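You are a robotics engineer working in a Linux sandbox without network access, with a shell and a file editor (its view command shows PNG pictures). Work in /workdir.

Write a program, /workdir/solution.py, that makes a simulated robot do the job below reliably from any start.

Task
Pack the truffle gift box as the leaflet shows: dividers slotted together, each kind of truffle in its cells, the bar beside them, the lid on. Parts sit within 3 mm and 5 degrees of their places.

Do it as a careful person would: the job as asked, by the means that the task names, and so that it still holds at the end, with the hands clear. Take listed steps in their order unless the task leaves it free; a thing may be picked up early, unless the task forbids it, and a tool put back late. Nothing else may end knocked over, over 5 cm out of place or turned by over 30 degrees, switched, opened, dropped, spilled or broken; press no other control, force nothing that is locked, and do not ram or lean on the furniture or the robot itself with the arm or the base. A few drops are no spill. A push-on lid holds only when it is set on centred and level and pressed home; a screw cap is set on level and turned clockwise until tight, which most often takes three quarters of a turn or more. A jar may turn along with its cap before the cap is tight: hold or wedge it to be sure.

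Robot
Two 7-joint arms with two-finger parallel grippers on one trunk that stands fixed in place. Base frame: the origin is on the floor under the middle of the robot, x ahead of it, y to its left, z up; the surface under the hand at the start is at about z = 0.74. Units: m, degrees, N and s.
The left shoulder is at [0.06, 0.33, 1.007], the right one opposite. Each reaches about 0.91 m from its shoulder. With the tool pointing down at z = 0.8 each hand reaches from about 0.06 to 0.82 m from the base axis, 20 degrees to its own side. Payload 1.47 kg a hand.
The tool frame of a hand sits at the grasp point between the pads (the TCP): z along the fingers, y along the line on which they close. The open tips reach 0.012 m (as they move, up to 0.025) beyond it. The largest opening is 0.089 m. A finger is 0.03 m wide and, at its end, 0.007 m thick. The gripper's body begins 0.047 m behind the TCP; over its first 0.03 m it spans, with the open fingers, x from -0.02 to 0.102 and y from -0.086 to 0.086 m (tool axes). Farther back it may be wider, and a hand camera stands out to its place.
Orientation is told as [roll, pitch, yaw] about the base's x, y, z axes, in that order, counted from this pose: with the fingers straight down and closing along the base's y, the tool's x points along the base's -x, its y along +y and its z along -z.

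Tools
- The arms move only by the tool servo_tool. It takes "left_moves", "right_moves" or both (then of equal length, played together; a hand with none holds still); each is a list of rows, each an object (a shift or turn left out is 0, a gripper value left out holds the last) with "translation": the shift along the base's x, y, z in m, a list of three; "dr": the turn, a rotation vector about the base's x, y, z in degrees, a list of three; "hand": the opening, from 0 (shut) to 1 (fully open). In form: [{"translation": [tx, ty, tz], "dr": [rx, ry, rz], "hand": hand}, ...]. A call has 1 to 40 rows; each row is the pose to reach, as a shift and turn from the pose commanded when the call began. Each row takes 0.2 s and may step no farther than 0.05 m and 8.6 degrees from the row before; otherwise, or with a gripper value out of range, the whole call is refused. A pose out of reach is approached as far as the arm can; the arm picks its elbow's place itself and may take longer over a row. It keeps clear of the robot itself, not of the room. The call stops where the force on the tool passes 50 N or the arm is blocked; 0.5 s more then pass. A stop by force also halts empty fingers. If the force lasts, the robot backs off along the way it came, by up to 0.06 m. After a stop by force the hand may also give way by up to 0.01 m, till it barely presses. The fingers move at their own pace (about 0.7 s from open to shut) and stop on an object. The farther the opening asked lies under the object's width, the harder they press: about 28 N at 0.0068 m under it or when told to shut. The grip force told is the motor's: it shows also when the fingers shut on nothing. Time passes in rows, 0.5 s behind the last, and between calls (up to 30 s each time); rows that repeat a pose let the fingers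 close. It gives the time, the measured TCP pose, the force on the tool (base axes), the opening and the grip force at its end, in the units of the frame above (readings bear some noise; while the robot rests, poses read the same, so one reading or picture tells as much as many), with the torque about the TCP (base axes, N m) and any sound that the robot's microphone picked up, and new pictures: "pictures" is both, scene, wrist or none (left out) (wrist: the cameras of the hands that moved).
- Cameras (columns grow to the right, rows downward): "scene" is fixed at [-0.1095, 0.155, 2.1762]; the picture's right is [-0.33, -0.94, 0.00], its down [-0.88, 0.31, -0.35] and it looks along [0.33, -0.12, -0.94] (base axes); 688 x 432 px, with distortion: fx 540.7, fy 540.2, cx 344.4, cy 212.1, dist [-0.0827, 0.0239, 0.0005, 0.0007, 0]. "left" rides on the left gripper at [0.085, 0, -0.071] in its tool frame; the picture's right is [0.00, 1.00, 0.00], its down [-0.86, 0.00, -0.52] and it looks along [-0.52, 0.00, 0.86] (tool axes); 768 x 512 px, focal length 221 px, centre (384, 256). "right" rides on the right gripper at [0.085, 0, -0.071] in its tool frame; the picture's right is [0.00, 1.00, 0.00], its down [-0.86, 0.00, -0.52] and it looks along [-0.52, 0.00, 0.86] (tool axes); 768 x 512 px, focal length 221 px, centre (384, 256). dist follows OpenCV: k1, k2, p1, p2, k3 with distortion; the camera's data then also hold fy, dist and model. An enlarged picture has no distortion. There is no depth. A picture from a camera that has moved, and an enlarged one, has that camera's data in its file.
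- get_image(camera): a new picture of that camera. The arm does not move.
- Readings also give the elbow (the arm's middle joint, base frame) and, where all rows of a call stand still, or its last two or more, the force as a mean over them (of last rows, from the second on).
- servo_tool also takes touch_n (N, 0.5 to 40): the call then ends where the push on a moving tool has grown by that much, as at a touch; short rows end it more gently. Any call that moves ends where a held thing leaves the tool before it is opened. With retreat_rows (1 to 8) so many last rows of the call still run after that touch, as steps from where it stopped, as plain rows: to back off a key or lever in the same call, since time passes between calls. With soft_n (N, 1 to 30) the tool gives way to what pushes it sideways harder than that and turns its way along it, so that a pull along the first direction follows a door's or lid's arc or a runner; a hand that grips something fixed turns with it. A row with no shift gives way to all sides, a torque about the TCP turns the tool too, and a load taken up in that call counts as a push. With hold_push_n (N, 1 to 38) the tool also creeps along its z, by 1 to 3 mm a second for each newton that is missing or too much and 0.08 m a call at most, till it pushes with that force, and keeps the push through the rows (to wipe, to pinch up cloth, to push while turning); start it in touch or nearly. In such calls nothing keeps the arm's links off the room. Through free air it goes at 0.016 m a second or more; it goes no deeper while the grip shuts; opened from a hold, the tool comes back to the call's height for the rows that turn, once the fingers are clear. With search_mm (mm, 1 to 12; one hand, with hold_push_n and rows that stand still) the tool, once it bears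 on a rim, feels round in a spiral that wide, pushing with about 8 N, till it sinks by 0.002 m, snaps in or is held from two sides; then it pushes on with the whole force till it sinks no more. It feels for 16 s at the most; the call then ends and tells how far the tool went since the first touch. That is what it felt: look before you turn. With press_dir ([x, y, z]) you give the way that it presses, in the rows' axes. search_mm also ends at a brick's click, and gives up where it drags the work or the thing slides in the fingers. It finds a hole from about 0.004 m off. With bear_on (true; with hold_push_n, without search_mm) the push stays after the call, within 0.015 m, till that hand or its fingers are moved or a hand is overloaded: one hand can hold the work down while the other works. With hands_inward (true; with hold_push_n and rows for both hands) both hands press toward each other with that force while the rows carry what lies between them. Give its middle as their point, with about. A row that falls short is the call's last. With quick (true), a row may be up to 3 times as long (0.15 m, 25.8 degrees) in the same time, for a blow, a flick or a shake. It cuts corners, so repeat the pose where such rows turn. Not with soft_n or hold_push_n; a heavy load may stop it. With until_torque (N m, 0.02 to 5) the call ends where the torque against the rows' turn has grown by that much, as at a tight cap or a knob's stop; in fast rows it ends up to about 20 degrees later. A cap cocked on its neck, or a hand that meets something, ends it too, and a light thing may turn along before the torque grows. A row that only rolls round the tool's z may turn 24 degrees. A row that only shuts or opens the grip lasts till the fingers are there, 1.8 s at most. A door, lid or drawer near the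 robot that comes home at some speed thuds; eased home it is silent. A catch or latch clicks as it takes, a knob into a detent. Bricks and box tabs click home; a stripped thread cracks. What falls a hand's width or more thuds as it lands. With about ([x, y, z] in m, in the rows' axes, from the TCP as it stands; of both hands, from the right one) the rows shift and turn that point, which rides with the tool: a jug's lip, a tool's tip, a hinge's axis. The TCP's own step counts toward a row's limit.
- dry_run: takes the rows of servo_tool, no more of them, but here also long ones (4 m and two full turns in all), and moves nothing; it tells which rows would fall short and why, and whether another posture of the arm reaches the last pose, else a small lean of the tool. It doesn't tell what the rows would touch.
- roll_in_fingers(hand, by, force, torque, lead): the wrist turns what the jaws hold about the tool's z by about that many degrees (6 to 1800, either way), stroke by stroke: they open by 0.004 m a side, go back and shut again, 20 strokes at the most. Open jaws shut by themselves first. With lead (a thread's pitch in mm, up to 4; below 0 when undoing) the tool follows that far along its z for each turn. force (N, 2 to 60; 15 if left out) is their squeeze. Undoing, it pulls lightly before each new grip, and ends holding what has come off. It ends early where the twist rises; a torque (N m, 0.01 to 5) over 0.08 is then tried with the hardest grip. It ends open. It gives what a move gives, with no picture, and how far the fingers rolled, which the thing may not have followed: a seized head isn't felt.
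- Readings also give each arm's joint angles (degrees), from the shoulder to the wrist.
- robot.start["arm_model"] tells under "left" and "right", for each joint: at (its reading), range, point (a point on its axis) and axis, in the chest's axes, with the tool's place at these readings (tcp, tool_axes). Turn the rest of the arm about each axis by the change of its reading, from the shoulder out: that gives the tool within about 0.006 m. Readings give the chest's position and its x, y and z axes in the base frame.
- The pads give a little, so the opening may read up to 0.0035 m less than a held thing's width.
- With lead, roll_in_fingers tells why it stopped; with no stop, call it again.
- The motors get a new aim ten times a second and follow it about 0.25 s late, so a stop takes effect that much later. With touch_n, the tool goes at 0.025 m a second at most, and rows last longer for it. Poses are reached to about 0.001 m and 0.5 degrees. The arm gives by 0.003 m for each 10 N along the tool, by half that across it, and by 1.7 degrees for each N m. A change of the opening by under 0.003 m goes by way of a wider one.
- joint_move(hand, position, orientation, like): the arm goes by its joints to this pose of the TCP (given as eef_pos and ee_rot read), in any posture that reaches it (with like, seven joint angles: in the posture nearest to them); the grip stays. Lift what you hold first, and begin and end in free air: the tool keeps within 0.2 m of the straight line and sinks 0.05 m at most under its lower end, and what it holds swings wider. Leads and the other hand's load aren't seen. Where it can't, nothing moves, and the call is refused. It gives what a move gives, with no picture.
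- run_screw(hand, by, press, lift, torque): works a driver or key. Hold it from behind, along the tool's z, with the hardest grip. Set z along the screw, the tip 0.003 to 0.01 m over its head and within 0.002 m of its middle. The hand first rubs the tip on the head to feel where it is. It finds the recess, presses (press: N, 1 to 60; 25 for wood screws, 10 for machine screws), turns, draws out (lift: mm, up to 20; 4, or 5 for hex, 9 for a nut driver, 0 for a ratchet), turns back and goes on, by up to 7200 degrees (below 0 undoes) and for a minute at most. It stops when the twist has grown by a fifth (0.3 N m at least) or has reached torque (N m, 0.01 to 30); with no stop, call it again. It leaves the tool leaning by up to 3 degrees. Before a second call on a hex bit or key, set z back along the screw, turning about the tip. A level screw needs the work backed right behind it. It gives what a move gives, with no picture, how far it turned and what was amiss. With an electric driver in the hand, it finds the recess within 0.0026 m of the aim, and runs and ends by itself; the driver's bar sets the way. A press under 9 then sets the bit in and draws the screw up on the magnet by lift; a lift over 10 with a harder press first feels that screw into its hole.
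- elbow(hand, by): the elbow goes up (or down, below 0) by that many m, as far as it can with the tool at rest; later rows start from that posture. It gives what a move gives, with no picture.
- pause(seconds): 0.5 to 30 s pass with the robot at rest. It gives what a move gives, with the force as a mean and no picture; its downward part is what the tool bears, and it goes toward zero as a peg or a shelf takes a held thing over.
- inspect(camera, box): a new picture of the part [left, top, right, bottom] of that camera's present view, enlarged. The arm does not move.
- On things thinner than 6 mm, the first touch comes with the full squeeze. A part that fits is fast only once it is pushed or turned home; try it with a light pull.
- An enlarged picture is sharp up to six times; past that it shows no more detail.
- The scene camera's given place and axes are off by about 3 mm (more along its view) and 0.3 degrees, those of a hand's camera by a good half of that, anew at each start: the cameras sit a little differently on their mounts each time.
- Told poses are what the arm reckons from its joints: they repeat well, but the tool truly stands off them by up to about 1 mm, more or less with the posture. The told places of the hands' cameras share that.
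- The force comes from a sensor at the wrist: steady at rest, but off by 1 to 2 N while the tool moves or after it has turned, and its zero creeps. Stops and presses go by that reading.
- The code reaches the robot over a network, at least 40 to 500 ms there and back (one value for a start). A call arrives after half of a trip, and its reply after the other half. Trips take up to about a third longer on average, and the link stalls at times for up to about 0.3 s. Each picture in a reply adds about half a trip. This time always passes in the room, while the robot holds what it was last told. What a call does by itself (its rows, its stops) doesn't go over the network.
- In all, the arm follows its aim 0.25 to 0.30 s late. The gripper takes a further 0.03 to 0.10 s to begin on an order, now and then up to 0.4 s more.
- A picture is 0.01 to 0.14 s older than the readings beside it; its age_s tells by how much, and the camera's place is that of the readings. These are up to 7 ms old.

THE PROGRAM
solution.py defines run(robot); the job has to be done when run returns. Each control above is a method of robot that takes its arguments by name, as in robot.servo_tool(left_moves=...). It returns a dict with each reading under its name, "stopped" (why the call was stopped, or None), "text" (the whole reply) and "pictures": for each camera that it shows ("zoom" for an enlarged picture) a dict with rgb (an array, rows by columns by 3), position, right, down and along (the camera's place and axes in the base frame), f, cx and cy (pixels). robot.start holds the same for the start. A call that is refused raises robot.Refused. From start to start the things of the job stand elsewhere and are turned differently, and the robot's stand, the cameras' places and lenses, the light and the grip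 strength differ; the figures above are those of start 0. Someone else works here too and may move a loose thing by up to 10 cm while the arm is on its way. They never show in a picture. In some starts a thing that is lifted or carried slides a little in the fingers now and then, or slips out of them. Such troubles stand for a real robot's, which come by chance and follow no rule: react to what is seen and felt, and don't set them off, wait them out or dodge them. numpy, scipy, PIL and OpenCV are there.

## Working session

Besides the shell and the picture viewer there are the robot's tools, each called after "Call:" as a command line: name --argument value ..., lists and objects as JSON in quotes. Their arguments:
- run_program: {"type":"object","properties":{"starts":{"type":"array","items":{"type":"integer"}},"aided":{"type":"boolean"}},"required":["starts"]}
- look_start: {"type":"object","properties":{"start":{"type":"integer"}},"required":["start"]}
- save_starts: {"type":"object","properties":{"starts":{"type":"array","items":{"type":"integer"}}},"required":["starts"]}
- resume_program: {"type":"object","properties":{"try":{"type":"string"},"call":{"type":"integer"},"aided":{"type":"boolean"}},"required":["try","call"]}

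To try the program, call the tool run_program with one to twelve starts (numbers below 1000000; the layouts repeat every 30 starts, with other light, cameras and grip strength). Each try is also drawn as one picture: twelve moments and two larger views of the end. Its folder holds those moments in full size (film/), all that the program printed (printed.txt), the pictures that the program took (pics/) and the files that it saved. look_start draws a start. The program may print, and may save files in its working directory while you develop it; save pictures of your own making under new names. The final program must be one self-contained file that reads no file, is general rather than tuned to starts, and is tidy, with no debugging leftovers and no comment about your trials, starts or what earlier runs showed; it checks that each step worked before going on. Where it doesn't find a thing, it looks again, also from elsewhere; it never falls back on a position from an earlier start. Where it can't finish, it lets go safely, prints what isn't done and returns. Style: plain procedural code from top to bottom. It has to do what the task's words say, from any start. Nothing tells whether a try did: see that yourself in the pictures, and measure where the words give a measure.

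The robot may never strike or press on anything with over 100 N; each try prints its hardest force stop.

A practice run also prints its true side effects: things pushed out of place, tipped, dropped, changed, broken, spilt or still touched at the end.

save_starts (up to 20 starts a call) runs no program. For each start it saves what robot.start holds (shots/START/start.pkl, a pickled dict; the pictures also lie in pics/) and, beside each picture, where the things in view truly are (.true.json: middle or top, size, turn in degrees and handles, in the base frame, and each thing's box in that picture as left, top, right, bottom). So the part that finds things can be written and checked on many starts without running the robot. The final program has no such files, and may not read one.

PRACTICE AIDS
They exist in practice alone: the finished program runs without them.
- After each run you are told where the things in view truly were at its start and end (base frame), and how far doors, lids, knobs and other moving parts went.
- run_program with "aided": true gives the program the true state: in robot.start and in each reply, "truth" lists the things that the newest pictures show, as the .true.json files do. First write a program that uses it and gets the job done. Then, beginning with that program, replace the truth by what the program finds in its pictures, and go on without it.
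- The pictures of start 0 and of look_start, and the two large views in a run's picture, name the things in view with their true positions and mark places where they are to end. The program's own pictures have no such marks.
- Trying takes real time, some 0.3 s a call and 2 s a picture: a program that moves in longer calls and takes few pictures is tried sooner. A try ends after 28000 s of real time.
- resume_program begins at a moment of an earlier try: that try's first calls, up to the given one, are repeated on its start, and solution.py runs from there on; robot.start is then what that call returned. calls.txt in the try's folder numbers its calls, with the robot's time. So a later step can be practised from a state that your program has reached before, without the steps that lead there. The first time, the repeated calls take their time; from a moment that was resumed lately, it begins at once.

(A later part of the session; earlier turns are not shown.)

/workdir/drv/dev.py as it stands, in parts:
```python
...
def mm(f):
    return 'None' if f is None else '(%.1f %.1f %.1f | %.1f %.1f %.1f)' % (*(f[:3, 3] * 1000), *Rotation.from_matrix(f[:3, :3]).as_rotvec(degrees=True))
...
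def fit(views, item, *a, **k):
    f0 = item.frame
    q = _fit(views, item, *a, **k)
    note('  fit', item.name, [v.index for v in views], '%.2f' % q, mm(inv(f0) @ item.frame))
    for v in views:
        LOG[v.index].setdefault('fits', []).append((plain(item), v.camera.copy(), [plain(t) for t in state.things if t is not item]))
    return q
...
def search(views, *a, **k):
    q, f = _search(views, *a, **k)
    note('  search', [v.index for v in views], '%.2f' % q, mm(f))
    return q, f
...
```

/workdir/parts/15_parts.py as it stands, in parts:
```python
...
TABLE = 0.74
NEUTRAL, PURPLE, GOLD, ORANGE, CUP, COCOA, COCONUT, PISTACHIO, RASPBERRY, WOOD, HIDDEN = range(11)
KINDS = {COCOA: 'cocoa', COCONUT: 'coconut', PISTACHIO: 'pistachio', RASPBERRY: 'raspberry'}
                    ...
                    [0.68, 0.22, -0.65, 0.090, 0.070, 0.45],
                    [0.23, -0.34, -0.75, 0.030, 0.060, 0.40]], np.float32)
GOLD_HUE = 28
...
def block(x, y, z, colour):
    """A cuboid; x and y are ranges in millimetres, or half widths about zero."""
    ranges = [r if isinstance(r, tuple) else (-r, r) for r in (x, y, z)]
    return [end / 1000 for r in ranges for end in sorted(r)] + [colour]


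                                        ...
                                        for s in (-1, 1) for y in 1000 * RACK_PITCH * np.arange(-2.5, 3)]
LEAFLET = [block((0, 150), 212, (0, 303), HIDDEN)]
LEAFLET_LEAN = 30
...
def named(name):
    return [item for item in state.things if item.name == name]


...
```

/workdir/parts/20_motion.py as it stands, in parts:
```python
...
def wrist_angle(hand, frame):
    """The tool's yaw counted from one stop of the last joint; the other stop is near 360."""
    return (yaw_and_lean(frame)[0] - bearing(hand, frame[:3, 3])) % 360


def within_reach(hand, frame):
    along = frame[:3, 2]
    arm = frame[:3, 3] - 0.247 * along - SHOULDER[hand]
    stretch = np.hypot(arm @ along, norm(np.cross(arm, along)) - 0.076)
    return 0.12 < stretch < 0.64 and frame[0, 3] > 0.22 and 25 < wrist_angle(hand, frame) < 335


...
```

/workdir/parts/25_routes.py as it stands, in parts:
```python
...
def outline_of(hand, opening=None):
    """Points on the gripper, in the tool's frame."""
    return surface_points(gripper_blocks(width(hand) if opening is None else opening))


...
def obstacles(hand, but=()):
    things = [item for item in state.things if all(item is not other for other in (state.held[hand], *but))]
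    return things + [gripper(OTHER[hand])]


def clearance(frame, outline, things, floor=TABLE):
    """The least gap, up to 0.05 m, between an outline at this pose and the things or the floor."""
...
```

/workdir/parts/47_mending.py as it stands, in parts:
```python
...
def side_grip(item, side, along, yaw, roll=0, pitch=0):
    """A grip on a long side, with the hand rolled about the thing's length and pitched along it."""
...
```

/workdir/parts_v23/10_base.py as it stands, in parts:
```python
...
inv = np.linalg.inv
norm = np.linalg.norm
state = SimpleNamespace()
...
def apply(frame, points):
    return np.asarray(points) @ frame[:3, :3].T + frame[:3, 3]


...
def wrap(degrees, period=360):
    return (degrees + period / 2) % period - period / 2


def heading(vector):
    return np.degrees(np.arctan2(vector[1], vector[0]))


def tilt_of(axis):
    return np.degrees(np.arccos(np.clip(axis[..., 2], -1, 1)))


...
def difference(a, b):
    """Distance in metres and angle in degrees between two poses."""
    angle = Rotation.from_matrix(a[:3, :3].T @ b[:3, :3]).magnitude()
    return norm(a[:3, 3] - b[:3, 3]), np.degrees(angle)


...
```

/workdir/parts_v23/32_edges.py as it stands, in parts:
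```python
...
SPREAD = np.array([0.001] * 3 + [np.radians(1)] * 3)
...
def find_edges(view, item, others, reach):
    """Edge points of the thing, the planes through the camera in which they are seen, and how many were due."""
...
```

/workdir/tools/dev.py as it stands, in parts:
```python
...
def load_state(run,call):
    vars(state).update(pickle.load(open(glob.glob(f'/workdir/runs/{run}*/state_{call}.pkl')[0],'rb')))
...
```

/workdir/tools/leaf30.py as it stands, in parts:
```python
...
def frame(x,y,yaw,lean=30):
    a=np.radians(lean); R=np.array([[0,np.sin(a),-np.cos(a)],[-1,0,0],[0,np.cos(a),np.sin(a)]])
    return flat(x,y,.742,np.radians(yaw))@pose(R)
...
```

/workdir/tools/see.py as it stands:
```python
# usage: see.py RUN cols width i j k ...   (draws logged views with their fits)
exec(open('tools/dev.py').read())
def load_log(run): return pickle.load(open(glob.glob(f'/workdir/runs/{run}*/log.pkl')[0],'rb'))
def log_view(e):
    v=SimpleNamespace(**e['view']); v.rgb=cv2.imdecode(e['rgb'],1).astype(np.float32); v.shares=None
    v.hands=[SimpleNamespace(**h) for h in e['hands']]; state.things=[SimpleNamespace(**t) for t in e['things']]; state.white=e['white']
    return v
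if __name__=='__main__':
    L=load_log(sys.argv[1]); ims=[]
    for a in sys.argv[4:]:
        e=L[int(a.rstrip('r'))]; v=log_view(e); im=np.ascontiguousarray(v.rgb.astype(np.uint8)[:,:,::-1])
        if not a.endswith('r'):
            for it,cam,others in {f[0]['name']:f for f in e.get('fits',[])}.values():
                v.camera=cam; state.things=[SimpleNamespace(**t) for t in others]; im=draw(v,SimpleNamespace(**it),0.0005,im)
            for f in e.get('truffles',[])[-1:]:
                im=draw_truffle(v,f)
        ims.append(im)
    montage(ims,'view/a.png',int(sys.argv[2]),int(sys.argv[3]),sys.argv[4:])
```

View /workdir/view/a.png

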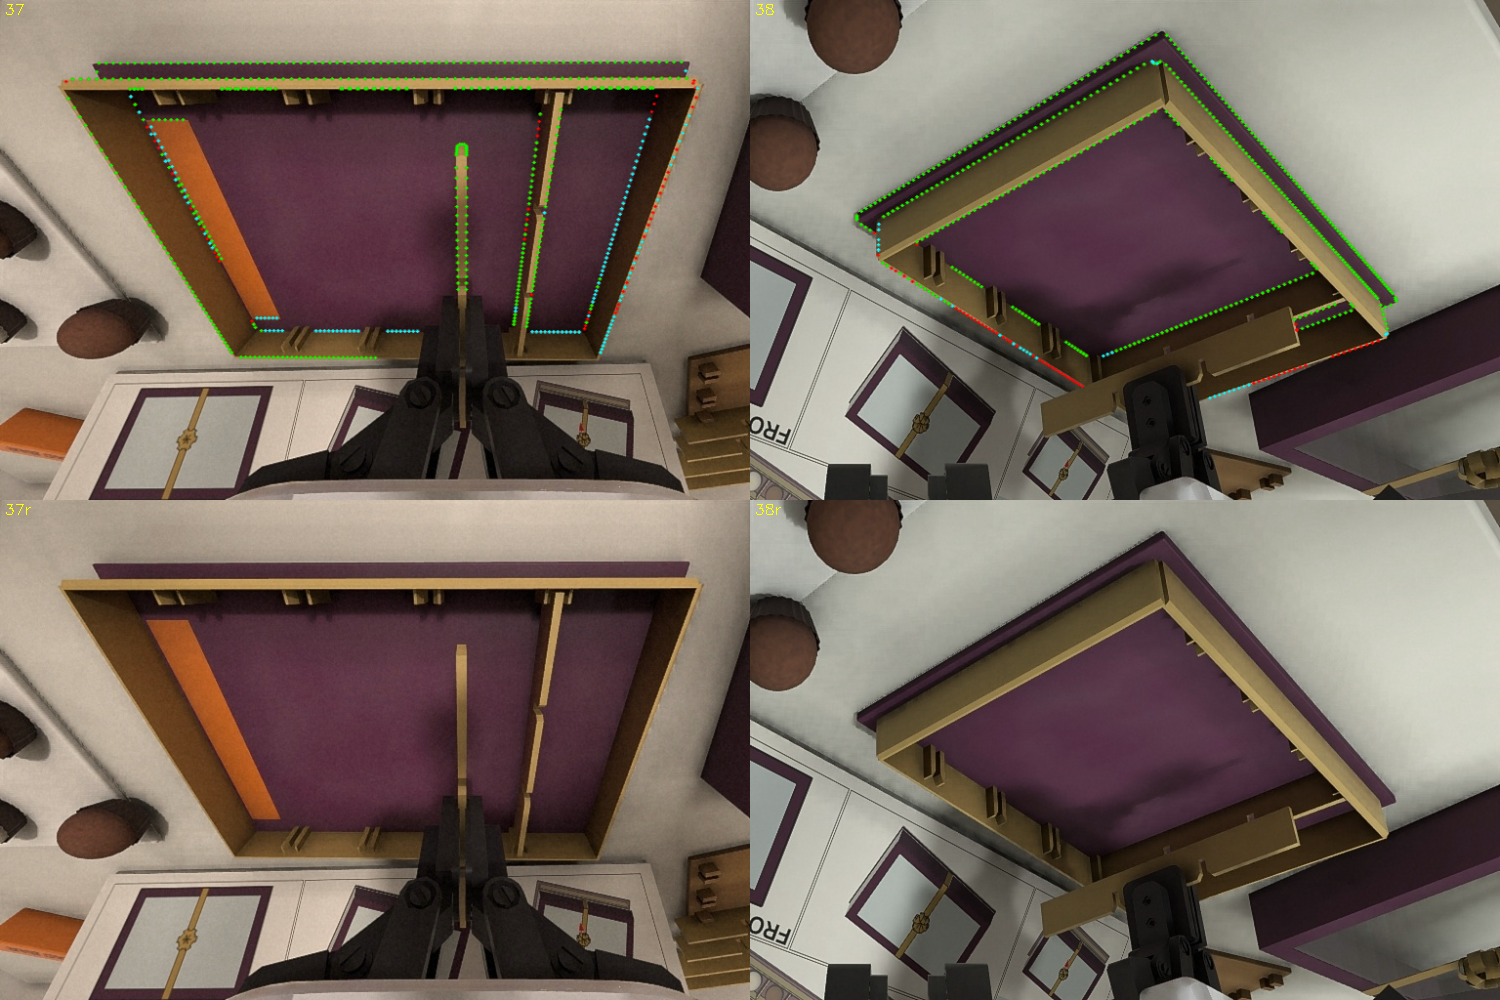

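View /workdir/runs/029_start19/film.png

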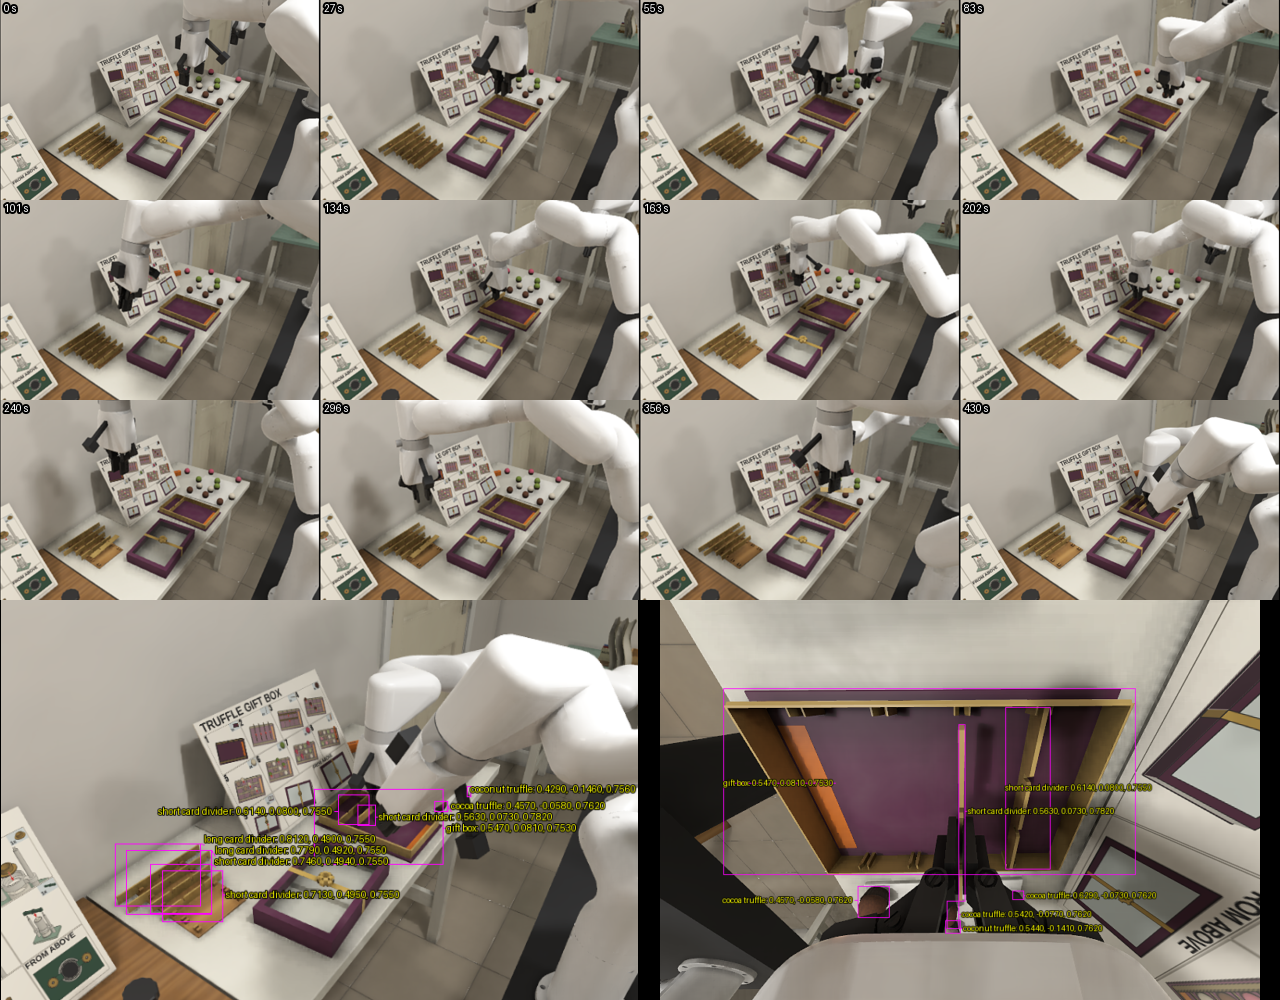

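```bash
cd /workdir && cat > /tmp/p.py <<'E'
exec(open('tools/see.py').read().split("if __name__")[0])
L=load_log('029_start0')
for i in range(20,len(L)):
    e=L[i]
    if e['view']['hand']!='left' or 'fits' not in e: continue
    its={f[0]['name']:f[0] for f in e['fits']}
    if 'box' in its and 'divider' in its:
        tb=[t for t in e['truth'] if 'gift box' in t['name']][0]; c=apply(its['divider']['frame'],[0,0,0.01])
        td=min([t for t in e['truth'] if 'divider' in t['name']],key=lambda t:norm(t['centre']-c))
        print(i,e['call'],'box',np.round(1000*its['box']['frame'][:3,3],1),tb['centre'],'div',np.round(1000*c,1),td['centre'],td.get('tilt'),mm(inv(its['box']['frame'])@its['divider']['frame']))
v=log_view(L[37]); cv2.imwrite('view/a.png',cv2.resize(v.rgb.astype(np.uint8)[60:460,380:600,::-1],None,fx=2.5,fy=2.5,interpolation=cv2.INTER_CUBIC))
E
python3 /tmp/p.py; awk '$1<=125' runs/029_start0/notes.txt | grep -v search | cut -c1-150 | sed -n '3,12p;30,60p'; awk '$1>=190' runs/029_start0/notes.txt | grep "lower\|fit box" | cut -c1-120
```

```text
26 107 box [427.4  41.3 739.5] [0.428, 0.042, 0.753] div [417.  122.  789.5] [0.417, 0.122, 0.79] 0 (-80.1 -13.8 40.3 | -0.0 0.7 90.5)
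28 114 box [427.   41.7 739.2] [0.428, 0.042, 0.753] div [429.7 107.8 754.1] [0.431, 0.108, 0.755] 0 (-65.9 0.0 5.1 | -0.8 -0.6 90.0)
37 154 box [427.8  41.5 738.9] [0.428, 0.042, 0.753] div [444.4  71.9 791.4] [0.445, 0.072, 0.791] 1 (-30.7 15.2 42.6 | -0.5 0.2 90.0)
39 161 box [428.1  41.4 739. ] [0.428, 0.042, 0.753] div [445.2  72.  790.5] [0.446, 0.072, 0.789] 2 (-31.0 15.8 41.7 | -0.2 -0.4 90.2)
41 168 box [428.9  41.3 739.1] [0.429, 0.042, 0.753] div [445.7  72.9 790.9] [0.446, 0.073, 0.789] 3 (-32.0 15.5 42.0 | -0.2 -0.3 90.2)
43 175 box [430.   40.7 739. ] [0.43, 0.041, 0.753] div [447.5  72.5 789.6] [0.448, 0.073, 0.788] 3 (-32.2 16.4 40.7 | -0.0 -0.9 90.0)
45 182 box [431.2  39.8 739.3] [0.431, 0.04, 0.753] div [447.8  71.4 790.9] [0.449, 0.072, 0.788] 3 (-32.0 15.6 41.7 | 0.4 -0.6 89.9)
47 189 box [431.9  40.  739. ] [0.432, 0.04, 0.753] div [448.6  70.7 790.4] [0.449, 0.071, 0.788] 3 (-31.1 15.7 41.4 | 0.7 -0.9 90.0)
49 196 box [432.5  38.9 739.1] [0.433, 0.039, 0.753] div [449.4  71.4 789.9] [0.45, 0.072, 0.788] 3 (-32.8 15.9 40.9 | 0.7 -0.9 89.9)
51 203 box [433.7  38.5 739.1] [0.434, 0.039, 0.753] div [450.   70.3 790. ] [0.451, 0.071, 0.787] 3 (-32.1 15.3 41.0 | -0.0 -0.8 89.9)
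   4   11.2 > survey 0
  21   28.9     find_things -> True
  21   28.9 > calibrate right j [29, 30, 17, 46, -9, 105, -139]
  36   64.3     take_posture -> True [ -14.  -27.   -2.  117.   -1.   90. -105.]
  39   68.7   fit box [5, 6, 7, 8, 9] 0.96 (-0.6 0.8 -0.3 | -0.0 -0.3 -0.2)
  39   68.7 > calibrate left j [-18, -24, -4, 115, -2, 89, 68]
  56   95.4   fit box [10, 11, 12, 13, 14] 0.94 (-0.6 0.9 0.4 | -0.0 0.2 -0.1)
  56   95.4 > measure_wall left
  59  101.5 > fit_dividers [1]
  59  101.5 > locate rack left
  99  176.2     lower -> -0.0001 F [0.1 0.2 0. ] w 0.014 0.1
 100  177.6     set_fingers -> 0.0028 F [ 0.1  0.2 -0.2] w 0.0028 25.0
 100  177.6     grasp -> True
 101  179.5 > insert_divider left divider
 108  189.1   fit box [26, 27] 0.88 (-0.2 -0.3 -0.6 | 0.0 -0.1 -0.1)
 108  189.1   fit divider [26, 27] 0.87 (2.5 -0.4 -1.6 | 0.4 0.4 -0.0)
 108  189.1   fit divider [26] 1.00 (0.0 -0.0 0.0 | -0.0 0.0 0.0)
 110  193.1   STOP stopped in row 8 (left hand): the force on the tool changed 
 110  195.6     lower -> 0.0013 F [-0.1 -0.2  0.5] w 0.0028 25.2
 111  195.6   STOP stopped in row 3 (left hand): the force on the tool changed 
 111  197.0     lower -> 0.0043 F [-0.7  0.3  0.6] w 0.0028 25.4
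 112  198.5     set_fingers -> 0.0140 F [-0.2  0.2 -0.2] w 0.014 0.1
 115  200.0   fit box [28, 29] 0.88 (-0.4 -0.4 -0.3 | 0.0 0.0 0.1)
 115  200.0   fit divider [28, 29] 0.97 (0.0 -0.6 0.1 | -1.0 0.1 -0.0)
 115  200.0     is_home -> True
 115  200.0 > fit_dividers [1]
 115  200.0 > put_in left divider <function pick_divid <function traced.<lo <function dropping.< j [18, 7, 12, 136, -2, 38, 29]
 117  206.9     approach -> (0.0 -49.5 39.8 | 0.0 180.0 0.0)
 118  206.9   fit rack [30] 0.96 (0.1 0.0 -0.3 | 0.1 -0.0 0.0)
 120  210.8     lower -> 0.0000 F [0.1 0.1 0.1] w 0.014 0.0
 121  212.4     set_fingers -> 0.0028 F [0.2 0.  0.1] w 0.0028 24.7
 121  212.4     grasp -> True
 125  217.6     set_fingers -> 0.0227 F [-0.1  0.  -0.2] w 0.0227 0.0
 125  217.6 LET FALL at (543.2 284.9 775.3 | -0.3 0.2 -90.1)
 125  217.6 !! DROPPED divider (551.8 296.2 759.9 | -0.3 0.2 -90.1)
 125  217.6 !! > find_fallen left divider j [8, 16, -3, 124, 3, 40, 93]
 190  310.3   fit box [47, 48] 0.86 (-0.2 0.7 -0.3 | -0.0 0.0 -0.1)
 192  315.6     lower -> 0.0212 F [-0.1  0.3  0.2] w 0.0028 24.8
 197  318.7   fit box [49, 50] 0.86 (1.0 0.7 0.1 | -0.0 -0.0 0.2)
 199  324.0     lower -> 0.0213 F [-0.1  0.4  0.7] w 0.0028 24.8
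 204  326.9   fit box [51, 52] 0.87 (0.3 1.2 -0.0 | 0.0 0.0 0.0)
 206  332.9     lower -> 0.0066 F [-0.4  0.   0.7] w 0.0028 24.5
 207  334.3     lower -> 0.0089 F [-0.1  0.3  0.2] w 0.0028 24.7
```

View /workdir/view/a.png

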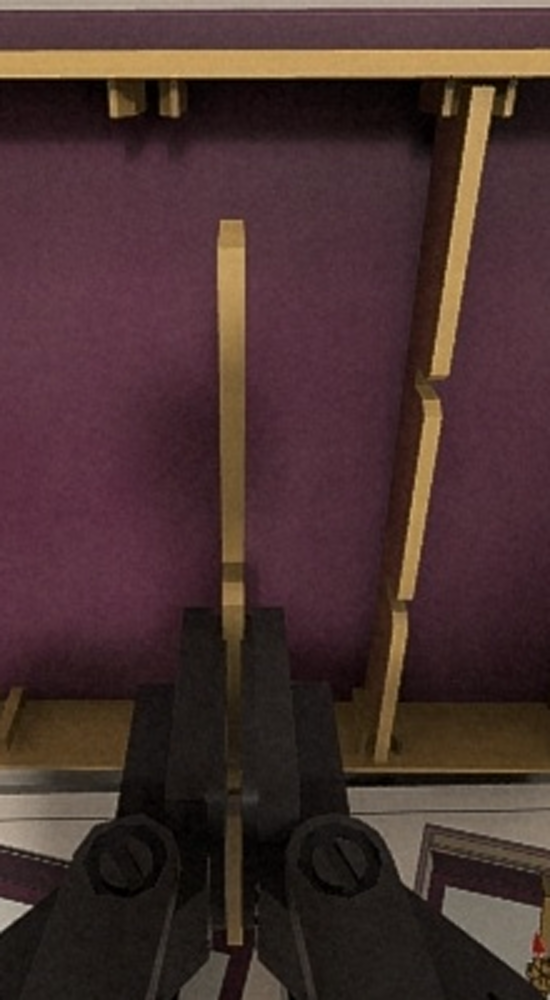

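```bash
cd /workdir && cat > /tmp/p.py <<'E'
exec(open('tools/see.py').read().split("if __name__")[0])
L=load_log('029_start0')
for neutral in (0,1):
  for i in [26]+list(range(37,52,2)):
    V=[log_view(L[i]),log_view(L[i+1])]
    it,cam,others=[f for f in L[i]['fits'] if f[0]['name']=='divider'][-1]
    for v,j in zip(V,(i,i+1)): v.camera=[f for f in L[j]['fits'] if f[0]['name']=='box'][-1][1]
    state.things=[SimpleNamespace(**t) for t in others]; state.mount={'left':np.eye(4),'right':np.eye(4)}
    if neutral: named('leaflet')[0].blocks=[b[:6]+[NEUTRAL] for b in LEAFLET]
    d=SimpleNamespace(**it); q=fit(V,d,SPREAD*[3,.4,2,.7,3,.4]); n=[len(find_edges(v,d,state.things,0.001)[0]) for v in V]
    c=apply(d.frame,[0,0,0.01]); td=min([t for t in L[i]['truth'] if 'divider' in t['name']],key=lambda t:norm(t['centre']-c))
    print(i,'%.2f'%q,n,np.round(1000*(c-td['centre']),1),'tilt %.1f'%tilt_of(d.frame[:3,2]),td['tilt'])
E
python3 /tmp/p.py
```

```text
26 0.84 [55, 30] [ 0.  0. -1.] tilt 0.5 0
37 1.00 [45, 1] [-0.7 -0.2  0.8] tilt 1.3 1
39 0.96 [45, 1] [-0.8 -0.   1. ] tilt 1.4 2
41 0.98 [45, 1] [-0.4 -0.1  2.3] tilt 0.6 3
43 0.98 [45, 0] [-0.6 -0.5  1.9] tilt 0.9 3
45 1.00 [45, 0] [-1.2 -0.6  3.1] tilt 1.0 3
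47 0.96 [45, 0] [-0.4 -0.3  2.4] tilt 1.2 3
49 0.96 [45, 1] [-0.7 -0.6  2.1] tilt 1.2 3
51 0.96 [45, 0] [-1.  -0.7  3.1] tilt 1.0 3
26 0.85 [55, 35] [ 0.  0. -1.] tilt 0.5 0
37 0.87 [47, 30] [-0.4 -0.3 -0.7] tilt 0.9 1
39 0.92 [48, 31] [-0.4 -0.1 -0.3] tilt 1.9 2
41 0.89 [47, 32] [ 0.2 -0.2 -0.1] tilt 1.9 3
43 0.89 [47, 31] [-0.1 -0.6 -0.3] tilt 2.3 3
45 0.92 [48, 30] [-0.7 -0.7  0.7] tilt 2.4 3
47 0.87 [48, 27] [ 0.1 -0.4  0. ] tilt 2.5 3
49 0.91 [48, 32] [-0.1 -0.7 -0.4] tilt 2.4 3
51 0.88 [48, 29] [-0.5 -0.8  0.7] tilt 1.9 3
```

```bash
cd /workdir && cat > /tmp/p.py <<'E'
exec(open('tools/see.py').read().split("if __name__")[0])
for run in ['023_start%d'%s for s in (2,4,8,10,11,22)]+['029_start%d'%s for s in (1,3,19)]+['021_start%d'%s for s in (3,6,9)]:
  L=load_log(run); out=[]; box=[]
  for i in range(len(L)-1):
    if not (L[i]['view']['hand']!=L[i+1]['view']['hand'] and L[i+1]['call']==L[i]['call']+1 and [f[0]['name'] for f in L[i].get('fits',[])]==['box','divider','divider']): continue
    res=[]
    for neutral in (0,1):
        V=[log_view(L[i]),log_view(L[i+1])]
        for v,j in zip(V,(i,i+1)): v.camera=[f for f in L[j]['fits'] if f[0]['name']=='box'][-1][1]
        it,cam,others=L[i]['fits'][-1]
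        state.things=[SimpleNamespace(**t) for t in others]; state.mount={'left':np.eye(4),'right':np.eye(4)}
        if neutral: named('leaflet')[0].blocks=[b[:6]+[NEUTRAL] for b in LEAFLET]
        d=SimpleNamespace(**it); P=find_edges(V[1],d,state.things,0.001)[0]
        state.things.append(d); b=named('box')[0]; q=fit(V,b); res.append((len(P),np.ptp(P[:,0]) if len(P) else 0,q,b.frame))
    out.append('%d>%d(%.0f)'%(res[0][0],res[1][0],1000*res[1][1])); box.append('%.2f>%.2f %.1f'%(res[0][2],res[1][2],1000*difference(res[0][3],res[1][3])[0]))
  print(run,*out[:8]); print('    ',*box[:8],sep=' | ')
E
python3 /tmp/p.py
```

```text
023_start2 60>63(142) 56>65(142) 57>65(142) 53>67(142) 53>66(142) 53>66(142) 53>66(142) 52>65(142)
     | 0.81>0.81 0.0 | 0.85>0.85 0.0 | 0.86>0.86 0.0 | 0.88>0.88 0.0 | 0.84>0.84 0.0 | 0.87>0.87 0.0 | 0.88>0.88 0.0 | 0.87>0.87 0.0
023_start4 70>74(139) 45>54(133) 40>53(130) 39>48(142) 47>65(201) 33>33(201)
     | 0.86>0.86 0.0 | 0.84>0.83 0.0 | 0.88>0.87 0.0 | 0.86>0.85 0.0 | 0.85>0.85 0.0 | 0.85>0.84 0.0
023_start8 43>43(142) 55>55(136) 55>55(142) 48>49(142) 57>57(201) 38>38(198)
     | 0.89>0.89 0.0 | 0.83>0.83 0.0 | 0.82>0.82 0.0 | 0.85>0.85 0.0 | 0.83>0.83 0.0 | 0.72>0.72 0.0
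023_start10 49>53(142) 84>84(142) 61>61(142) 61>61(142) 12>12(171) 14>14(74)
     | 0.90>0.90 0.0 | 0.89>0.89 0.0 | 0.88>0.88 0.0 | 0.90>0.90 0.0 | 0.90>0.90 0.0 | 0.86>0.86 0.0
023_start11 24>35(142) 41>50(127) 40>52(127) 38>49(130) 38>47(127) 14>54(201) 23>23(189)
     | 0.83>0.83 0.0 | 0.77>0.77 0.0 | 0.83>0.83 0.0 | 0.85>0.85 0.0 | 0.82>0.82 0.0 | 0.78>0.78 0.0 | 0.72>0.72 0.0
023_start22 30>34(127) 51>51(130) 51>51(127) 52>52(127) 25>25(177) 22>22(174)
     | 0.88>0.88 0.0 | 0.88>0.88 0.0 | 0.88>0.88 0.0 | 0.92>0.92 0.0 | 0.90>0.90 0.0 | 0.89>0.89 0.0
029_start1 40>48(142) 15>18(142) 18>18(142) 14>14(9) 8>8(142) 9>9(9) 8>8(6) 8>8(6)
     | 0.92>0.92 0.0 | 0.91>0.91 0.0 | 0.87>0.87 0.0 | 0.89>0.89 0.0 | 0.87>0.87 0.0 | 0.87>0.87 0.0 | 0.88>0.88 0.0 | 0.87>0.87 0.0
029_start3 48>48(142) 65>65(142) 55>55(142) 57>57(142) 57>78(201) 49>52(201)
     | 0.85>0.82 0.2 | 0.80>0.78 0.0 | 0.81>0.79 0.0 | 0.85>0.84 0.0 | 0.90>0.89 0.0 | 0.93>0.90 0.0
029_start19 15>50(142) 55>55(142) 55>55(142) 53>53(142) 55>55(142) 55>55(142) 55>55(142) 56>56(142)
     | 0.88>0.87 0.0 | 0.87>0.84 0.0 | 0.86>0.83 0.0 | 0.87>0.84 0.0 | 0.86>0.83 0.0 | 0.90>0.86 0.0 | 0.86>0.82 0.1 | 0.87>0.84 0.0
021_start3 45>45(142) 53>53(142) 59>59(142) 1>43(142) 44>60(201) 5>9(201)
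     | 0.81>0.75 0.0 | 0.81>0.78 0.0 | 0.82>0.81 0.0 | 0.84>0.84 0.0 | 0.88>0.86 0.0 | 0.87>0.84 0.0
021_start6 66>78(139) 42>54(133) 39>51(130) 40>43(142) 52>64(198) 26>26(189)
     | 0.75>0.75 0.0 | 0.74>0.74 0.0 | 0.77>0.77 0.0 | 0.81>0.81 0.0 | 0.79>0.79 0.0 | 0.80>0.80 0.0
021_start9 70>73(133) 51>51(127) 53>53(130) 53>53(130) 60>60(198) 21>21(192)
     | 0.79>0.79 0.0 | 0.78>0.78 0.0 | 0.82>0.82 0.0 | 0.88>0.88 0.0 | 0.85>0.85 0.0 | 0.82>0.82 0.0
```

```bash
cd /workdir && for s in 1 3; do grep -h "LET FALL\|true\|approach\|lower\|is_home\|hand_over\|DROPPED\|put_in\|right way" runs/029_start$s/notes.txt | cut -c1-110 | awk '{ $2=""; print }' | sed 's/F \[.*//; s/<function.*//' | tr '\n' ';' | sed 's/; *[0-9]* > put_in/\n>/g; s/!! DROPPED divider ([^)]*)/DROP/g'; echo; echo; done
```

```text
65  > put_in left divider ;67  approach -> (0.0 -82.5 39.8 | 0.0 180.0 0.0);70  lower -> -0.0002 ;75  LET FALL at (516.4 156.1 785.1 | 0.2 0.1 164.6);75  DROP;92  right way [2.7458 0.8698 0.8698 2.7458] (518.0 154.6 756.4 | -1.6 10.4 -14.9);92  true [ 0.8 -0.3 -0.7] yaw 165.0 tilt 10 | mine yaw -15 tilt 10;94  approach -> (0.0 0.0 34.8 | 180.0 -0.0 0.0);96  lower -> -0.0003 ;107  lower -> 0.0008 ;108  lower -> 0.0042 ;112  is_home -> True;112  > put_in left divider ;114  approach -> (0.0 -49.5 39.8 | 0.0 180.0 0.0);117  lower -> 0.0001 ;122  LET FALL at (611.7 354.2 776.8 | 0.1 0.1 -115.1);122  DROP;139  right way [0.9453 1.7527 1.7527 0.9453] (613.9 354.2 743.7 | 4.6 -1.7 -115.1);139  true [ 0.2 0.1 -0.3] yaw -115.0 tilt 3 | mine yaw -115 tilt 4;141  approach -> (0.0 0.0 34.8 | 180.0 -0.0 0.0);143  lower -> -0.0000 ;154  lower -> -0.0002 ;155  lower -> 0.0034 ;159  is_home -> True;159  > put_in left divider ;161  approach -> (0.0 -16.5 39.8 | 0.0 180.0 0.0);164  lower -> 0.0003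 ;169  LET FALL at (670.3 410.6 776.3 | -0.1 -0.0 -104.3);169  DROP;189  right way [1.4593 0.7882 0.7882 1.4593] (670.3 409.5 748.7 | 5.2 1.5 -104.1);189  true [-0.2 -1.2 -0.3] yaw -104.0 tilt 4 | mine yaw -104 tilt 5;191  approach -> (0.0 0.0 34.8 | 180.0 -0.0 0.0);193  lower -> -0.0003 ;204  lower -> -0.0003 ;205  lower -> 0.0035 ;209  is_home -> True;209  > put_in left divider ;211  approach -> (0.0 16.5 39.8 | 0.0 180.0 0.0);214  lower -> -0.0007 ;219  LET FALL at (488.4 3.2 785.3 | 0.4 -0.6 173.0);219  DROP;236  right way [2.3507 1.5093 1.5093 2.3507] (492.3 4.3 748.1 | 7.3 0.4 -7.1);236  true [2.2 1.1 3. ] yaw 173.0 tilt 0 | mine yaw -7 tilt 7;238  approach -> (0.0 0.0 34.8 | 180.0 -0.0 0.0);240  lower -> -0.0001 ;263  lower -> 0.0077 ;264  lower -> 0.0066 ;271  lower -> 0.0019 ;272  lower -> 0.0053 ;276  is_home -> True;276  > put_in left divider ;278  approach -> (-26.5 49.5 39.8 | 0.0 180.0 0.0);281  lower -> -0.0002 ;286  LET FALL at (747.4 398.4 773.5 | 0.0 0.0 -105.8);286  DROP;303  right way [3.3851 0.3514 0.3405 0.3479] (747.4 399.9 754.1 | 65.0 -85.1 -76.0);303  true [-0.3 1.4 -0.9] yaw -105.0 tilt 90 | mine yaw -105 tilt 96;305  approach -> (-92.5 25.5 10.0 | -0.0 127.3 -127.3);307  lower -> -0.0050 ;309  !! > hand_over left divider 0 [2];318  lower -> 0.0005 ;321  hand_over -> True;330  lower -> 0.0000 ;331  lower -> 0.0040 ;335  is_home -> True;349  > put_in left divider ;351  approach -> (-26.5 80.4 39.7 | 0.0 179.8 9.4);354  lower -> -0.0002 ;359  LET FALL at (554.9 159.5 782.0 | 1.0 -1.1 -103.9);359  DROP;376  right way [0.5161 0.3076 0.3055 1.2004] (554.8 158.6 768.1 | 0.4 0.1 -103.9);376  true [-1.3 -1.4 2.1] yaw -104.0 tilt 1 | mine yaw -104 tilt 0;378  approach -> (19.5 0.0 34.8 | 180.0 -0.0 0.0);380  lower -> 0.0001 ;391  lower -> 0.0006 ;392  lower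 -> 0.0045 ;396  is_home -> True;

68  > put_in left divider ;70  approach -> (0.0 -82.5 39.8 | 0.0 180.0 0.0);73  lower -> 0.0002 ;78  LET FALL at (486.6 389.3 776.5 | 0.1 -0.1 -89.7);78  DROP;95  right way [0.9462 2.0004 2.0004 0.9462] (485.5 389.5 741.4 | 3.1 2.0 90.3);95  true [-0.9 0.4 1.3] yaw -90.0 tilt 0 | mine yaw 90 tilt 3;100  approach -> (0.0 0.0 34.8 | 0.0 180.0 0.0);102  lower -> 0.0000 ;113  lower -> 0.0005 ;114  lower -> 0.0041 ;118  is_home -> True;118  > put_in left divider ;120  approach -> (0.0 -49.5 39.8 | 180.0 -0.0 0.0);123  lower -> -0.0007 ;128  LET FALL at (388.3 103.6 785.7 | -0.3 0.2 -92.0);128  DROP;145  right way [2.4239 0.7298 0.7298 2.4239] (388.3 102.9 757.6 | 5.6 9.8 -91.3);145  true [ 0.7 -0.8 1.5] yaw -92.0 tilt 9 | mine yaw -92 tilt 10;147  approach -> (0.0 0.0 34.8 | 180.0 -0.0 0.0);149  lower -> -0.0002 ;160  lower -> 0.0004 ;161  lower -> 0.0042 ;165  is_home -> True;165  > put_in left divider ;167  approach -> (0.0 -16.5 39.8 | 180.0 -0.0 0.0);170  lower -> -0.0001 ;175  LET FALL at (477.7 181.2 782.9 | -0.1 -0.1 -91.2);175  DROP;192  right way [0.6039 2.0135 2.0135 0.6039] (478.2 180.6 765.3 | -12.9 -16.6 -90.3);192  true [-0.2 0.8 0.8] yaw -92.0 tilt 20 | mine yaw -92 tilt 19;194  approach -> (0.0 0.0 34.8 | 180.0 -0.0 0.0);196  lower -> 0.0003 ;207  lower -> 0.0140 ;208  lower -> 0.0042 ;212  is_home -> True;212  > put_in left divider ;214  approach -> (0.0 16.5 39.8 | 180.0 -0.0 0.0);217  lower -> -0.0001 ;222  LET FALL at (472.2 94.6 785.0 | 0.2 0.0 -89.4);222  DROP;239  right way [2.4798 0.9671 0.9671 2.4798] (471.6 95.4 756.8 | -4.4 8.8 90.1);239  true [0.1 1.9 0.6] yaw -90.0 tilt 9 | mine yaw 91 tilt 9;241  approach -> (0.0 0.0 34.8 | 0.0 180.0 0.0);243  lower -> 0.0000 ;254  lower -> 0.0003 ;255  lower -> 0.0043 ;259  is_home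 -> True;259  > put_in left divider ;261  approach -> (19.5 49.5 39.8 | 180.0 -0.0 0.0);264  lower -> -0.0004 ;269  LET FALL at (462.5 197.2 787.4 | 0.1 0.1 -20.3);269  DROP;286  right way [0.2418 0.2447 2.5376 0.302 ] (463.2 196.9 775.2 | 88.4 -9.3 -19.7);286  true [1.1 0.4 0.5] yaw -19.0 tilt 88 | mine yaw -19 tilt 88;288  approach -> (26.4 25.5 10.0 | 90.0 -0.0 0.0);290  lower -> -0.0051 ;292  !! > hand_over left divider 0 [2];300  lower -> 0.0002 ;303  hand_over -> True;314  lower -> -0.0001 ;315  lower -> 0.0038 ;319  is_home -> True;333  > put_in left divider ;335  approach -> (-26.5 82.5 39.8 | 0.0 180.0 0.0);338  lower -> 0.0002 ;343  LET FALL at (610.7 376.1 774.8 | -0.2 0.6 -119.1);343  DROP;360  right way [0.4106 0.3552 0.3361 1.6708] (610.2 376.0 753.3 | -0.6 2.2 -118.8);360  true [-0.6 0.7 0.3] yaw -119.0 tilt 0 | mine yaw -119 tilt 2;362  approach -> (19.5 0.0 34.8 | 180.0 -0.0 0.0);364  lower -> 0.0001 ;367  DROP;385  right way [0.2753 0.2792 0.3123 3.1709] (607.6 373.6 755.1 | 55.6 -93.0 -88.0);385  true [-1.1 -0.6 0.4] yaw -119.0 tilt 90 | mine yaw -119 tilt 94;387  approach -> (-39.6 25.5 10.0 | -0.0 127.3 -127.3);389  lower -> -0.0047 ;391  !! > hand_over left divider 0 [2];399  lower -> -0.0005 ;402  hand_over -> True;412  lower -> 0.0000 ;413  lower -> 0.0039 ;417  is_home -> True;
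```

```bash
cd /workdir && cat > /tmp/p.py <<'E'
exec(open('tools/see.py').read().split("if __name__")[0])
load_state('029_start19',142)
item=named('divider')[0]; print(mm(item.frame), mm(state.rack.frame), mm(inv(state.rack.frame)@item.frame))
hand='left'
upper = sorted(range(4), key=lambda side: (item.frame @ side_grip(item, side, 0, 0))[2, 2])[:2]; print(upper)
side=upper[0]
things=obstacles(hand,but=[item])
for room in (0.011,0.005):
  outline=outline_of(hand,0.02+room)
  for along in (-0.063,0,0.063):
    for roll in (-12,0,12):
      for yaw in (0,180):
        g=item.frame@side_grip(item,side,along,yaw,roll)
        gaps={t.name:round(1000*clearance(g,outline,[t]),1) for t in things}
        print(room,along,roll,yaw,within_reach(hand,g),round(wrist_angle(hand,g)),{k:float(v) for k,v in gaps.items() if v<5})
E
python3 /tmp/p.py
```

```text
(682.7 471.5 752.7 | 66.7 69.2 71.1) (728.7 494.4 739.7 | -0.0 -0.1 -92.7) (25.0 -44.9 13.0 | 5.0 -123.1 -127.3)
[3, 0]
0.011 -0.063 -12 0 True 85 {'rack': -1.0}
0.011 -0.063 -12 180 True 265 {'rack': -1.0}
0.011 -0.063 0 0 True 85 {'rack': -1.1}
0.011 -0.063 0 180 True 265 {'rack': -1.1}
0.011 -0.063 12 0 True 85 {'rack': -1.0}
0.011 -0.063 12 180 True 265 {'rack': -1.0}
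0.011 0 -12 0 True 79 {'rack': -1.3}
0.011 0 -12 180 True 259 {'rack': -1.3}
0.011 0 0 0 True 79 {'rack': -1.4}
0.011 0 0 180 True 259 {'rack': -1.4}
0.011 0 12 0 True 79 {'rack': -1.5}
0.011 0 12 180 True 259 {'rack': -1.5}
0.011 0.063 -12 0 True 74 {'rack': -1.4}
0.011 0.063 -12 180 True 254 {'rack': -1.4}
0.011 0.063 0 0 True 74 {'rack': -1.5}
0.011 0.063 0 180 True 254 {'rack': -1.5}
0.011 0.063 12 0 True 74 {'rack': -3.1}
0.011 0.063 12 180 True 254 {'rack': -3.1}
0.005 -0.063 -12 0 True 85 {'rack': -1.0}
0.005 -0.063 -12 180 True 265 {'rack': -1.0}
0.005 -0.063 0 0 True 85 {'rack': -1.0}
0.005 -0.063 0 180 True 265 {'rack': -1.0}
0.005 -0.063 12 0 True 85 {'rack': -1.0}
0.005 -0.063 12 180 True 265 {'rack': -1.0}
0.005 0 -12 0 True 79 {'rack': -1.4}
0.005 0 -12 180 True 259 {'rack': -1.4}
0.005 0 0 0 True 79 {'rack': -1.5}
0.005 0 0 180 True 259 {'rack': -1.5}
0.005 0 12 0 True 79 {'rack': -1.4}
0.005 0 12 180 True 259 {'rack': -1.4}
0.005 0.063 -12 0 True 74 {'rack': -3.3}
0.005 0.063 -12 180 True 254 {'rack': -3.3}
0.005 0.063 0 0 True 74 {'rack': -1.7}
0.005 0.063 0 180 True 254 {'rack': -1.7}
0.005 0.063 12 0 True 74 {'rack': -1.3}
0.005 0.063 12 180 True 254 {'rack': -1.3}
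```

```bash
cd /workdir && python3 - <<'E'
def sub(f,a,b):
    s=open(f).read(); assert s.count(a)==1,(f,a,s.count(a)); open(f,'w').write(s.replace(a,b))
f='parts/15_parts.py'
sub(f,"WOOD, HIDDEN = range(11)","WOOD, PRINT, HIDDEN = range(12)")
sub(f,"[0.23, -0.34, -0.75, 0.030, 0.060, 0.40]], np.float32)","[0.23, -0.34, -0.75, 0.030, 0.060, 0.40],\n                    [0.00, 0.01, -0.30, 0.025, 0.026, 0.70]], np.float32)")
sub(f,"LEAFLET = [block((0, 150), 212, (0, 303), HIDDEN)]","LEAFLET = [block((0, 150), 212, (0, 303), PRINT)]")
E
cat > /tmp/p.py <<'E'
exec(open('tools/see.py').read().split("if __name__")[0])
import re
for run in ['029_start%d'%s for s in (0,1,3,19)]+['028_start26','023_start2']:
  L=load_log(run)
  for line in open(f'runs/{run}/notes.txt'):
    m=re.search(r'colour (\w+) \[(\d+), (\d+), (\d+)\]',line)
    if not m or (run=='023_start2' and int(m[2])>60): continue
    ids=[int(m[k]) for k in (2,3,4)]; V=[log_view(L[i]) for i in ids]
    it,cam,others=L[ids[0]]['fits'][-1]; state.things=[SimpleNamespace(**t) for t in others]; state.mount={'left':np.eye(4),'right':np.eye(4)}
    for t in state.things: t.blocks=[b[:6]+[11 if b[6]==10 else b[6]] for b in t.blocks]
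    for v in V:
        for t in v.hands: t.blocks=[b[:6]+[11] for b in t.blocks]
    named('leaflet')[0].blocks=LEAFLET
    d=SimpleNamespace(**it); mid=lambda: apply(d.frame,[0,0,0.01])
    td=min([t for t in L[ids[2]]['truth'] if 'divider' in t['name']],key=lambda t:norm(t['centre']-mid()))
    def err(): t=tilt_of(d.frame[:3,2]); return '%s yaw %4.1f tilt %4.1f'%(np.round(1000*(mid()-td['centre']),1),wrap(heading(d.frame[:3,0])-td['yaw'],180),min(t,180-t)-min(td['tilt'],180-td['tilt']))
    a=err(); q=fit(V[1:]+V[:1],d,SPREAD*[2,2,2,6,3,2],reach=0.004); n=sum(len(find_edges(v,d,state.things,0.001)[0]) for v in V)
    print(run[4:],ids[0],td['tilt'],a,'->',err(),'%.2f'%q,n)
E
python3 /tmp/p.py
```

```text
start0 22 9 [-3.2 -1.1  0.3] yaw  0.1 tilt -0.6 -> [-0.5 -0.9  0.7] yaw  0.5 tilt -0.1 0.96 224
start0 33 0 [-0.6  0.5 -0.3] yaw  0.0 tilt  0.9 -> [-0.2 -0.5  0.3] yaw  0.0 tilt  0.2 0.99 98
start1 22 10 [ 0.8 -0.3 -0.7] yaw -0.2 tilt  0.5 -> [-0.7  0.  -0.1] yaw -0.2 tilt -0.4 0.96 285
start1 33 3 [ 0.2  0.1 -0.3] yaw -0.1 tilt  1.1 -> [-0.5 -1.  -0.2] yaw -0.3 tilt  0.1 0.88 172
start1 44 4 [-0.2 -1.2 -0.3] yaw -0.1 tilt  0.7 -> [ 0.1 -0.3  0.1] yaw -0.1 tilt  0.2 0.96 86
start1 55 0 [2.2 1.1 3. ] yaw -0.1 tilt  7.3 -> [1.7 0.6 0.7] yaw -0.1 tilt  0.2 0.85 234
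start1 74 90 [-0.3  1.4 -0.9] yaw  0.3 tilt -6.0 -> [-0.5  0.2  0.6] yaw  0.3 tilt -0.6 0.95 211
start1 90 1 [-1.3 -1.4  2.1] yaw  0.1 tilt -0.7 -> [-1.2 -0.8  0.8] yaw  0.1 tilt -0.5 0.97 270
start3 22 0 [-0.9  0.4  1.3] yaw  0.3 tilt  3.3 -> [-0.9  0.7  0.5] yaw  0.2 tilt  0.8 0.85 194
start3 33 9 [ 0.7 -0.8  1.5] yaw  0.1 tilt  1.2 -> [0.6 0.5 1.7] yaw  0.0 tilt  0.5 0.96 240
start3 44 20 [-0.2  0.8  0.8] yaw  0.3 tilt -1.1 -> [0.1 1.  0.8] yaw  0.5 tilt -0.2 0.94 287
start3 55 9 [0.1 1.9 0.6] yaw  0.5 tilt -0.1 -> [-0.2  0.5  0.9] yaw  0.5 tilt -0.0 0.96 270
start3 66 88 [1.1 0.4 0.5] yaw  0.4 tilt  0.3 -> [-0.3  0.8  0.4] yaw  0.5 tilt -0.5 0.90 360
start3 82 0 [-0.6  0.7  0.3] yaw  0.2 tilt  1.9 -> [-0.4  1.2  0.3] yaw -0.1 tilt  0.3 0.96 192
start3 87 90 [-1.1 -0.6  0.4] yaw  0.2 tilt -3.5 -> [-0.3  1.   1.1] yaw  0.3 tilt -0.5 0.87 163
start19 22 10 [-0.4 -0.6 -0.7] yaw -0.2 tilt -0.0 -> [-0.3  0.4  0.1] yaw -0.3 tilt -0.4 0.97 299
start19 33 90 [-0.3  0.8 -1. ] yaw -0.4 tilt -2.0 -> [-0.3 -0.7 -0.4] yaw -0.2 tilt -0.0 0.98 93
start19 38 90 [-0.5  1.2  0.2] yaw -0.2 tilt -0.6 -> [-0.3 -0.2  0.4] yaw -0.3 tilt -0.4 1.00 89
start19 43 90 [-0.2 -1.1 -1.4] yaw -0.3 tilt -3.7 -> [-0.2 -0.6 -0. ] yaw -0.2 tilt -0.0 0.99 93
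start26 3 90 [0.4 1.5 0.3] yaw  0.0 tilt -1.0 -> [-0.1  0.6  0.6] yaw -0.2 tilt -0.7 0.95 301
start2 22 0 [0.3 0.4 0.7] yaw  0.5 tilt  3.9 -> [0.6 1.  0.2] yaw  0.4 tilt  0.6 0.94 85
start2 57 124 [ 0.3 -0.2 -0.7] yaw -0.1 tilt  4.5 -> [0.2 0.8 0.1] yaw -0.3 tilt  0.5 0.99 101
```

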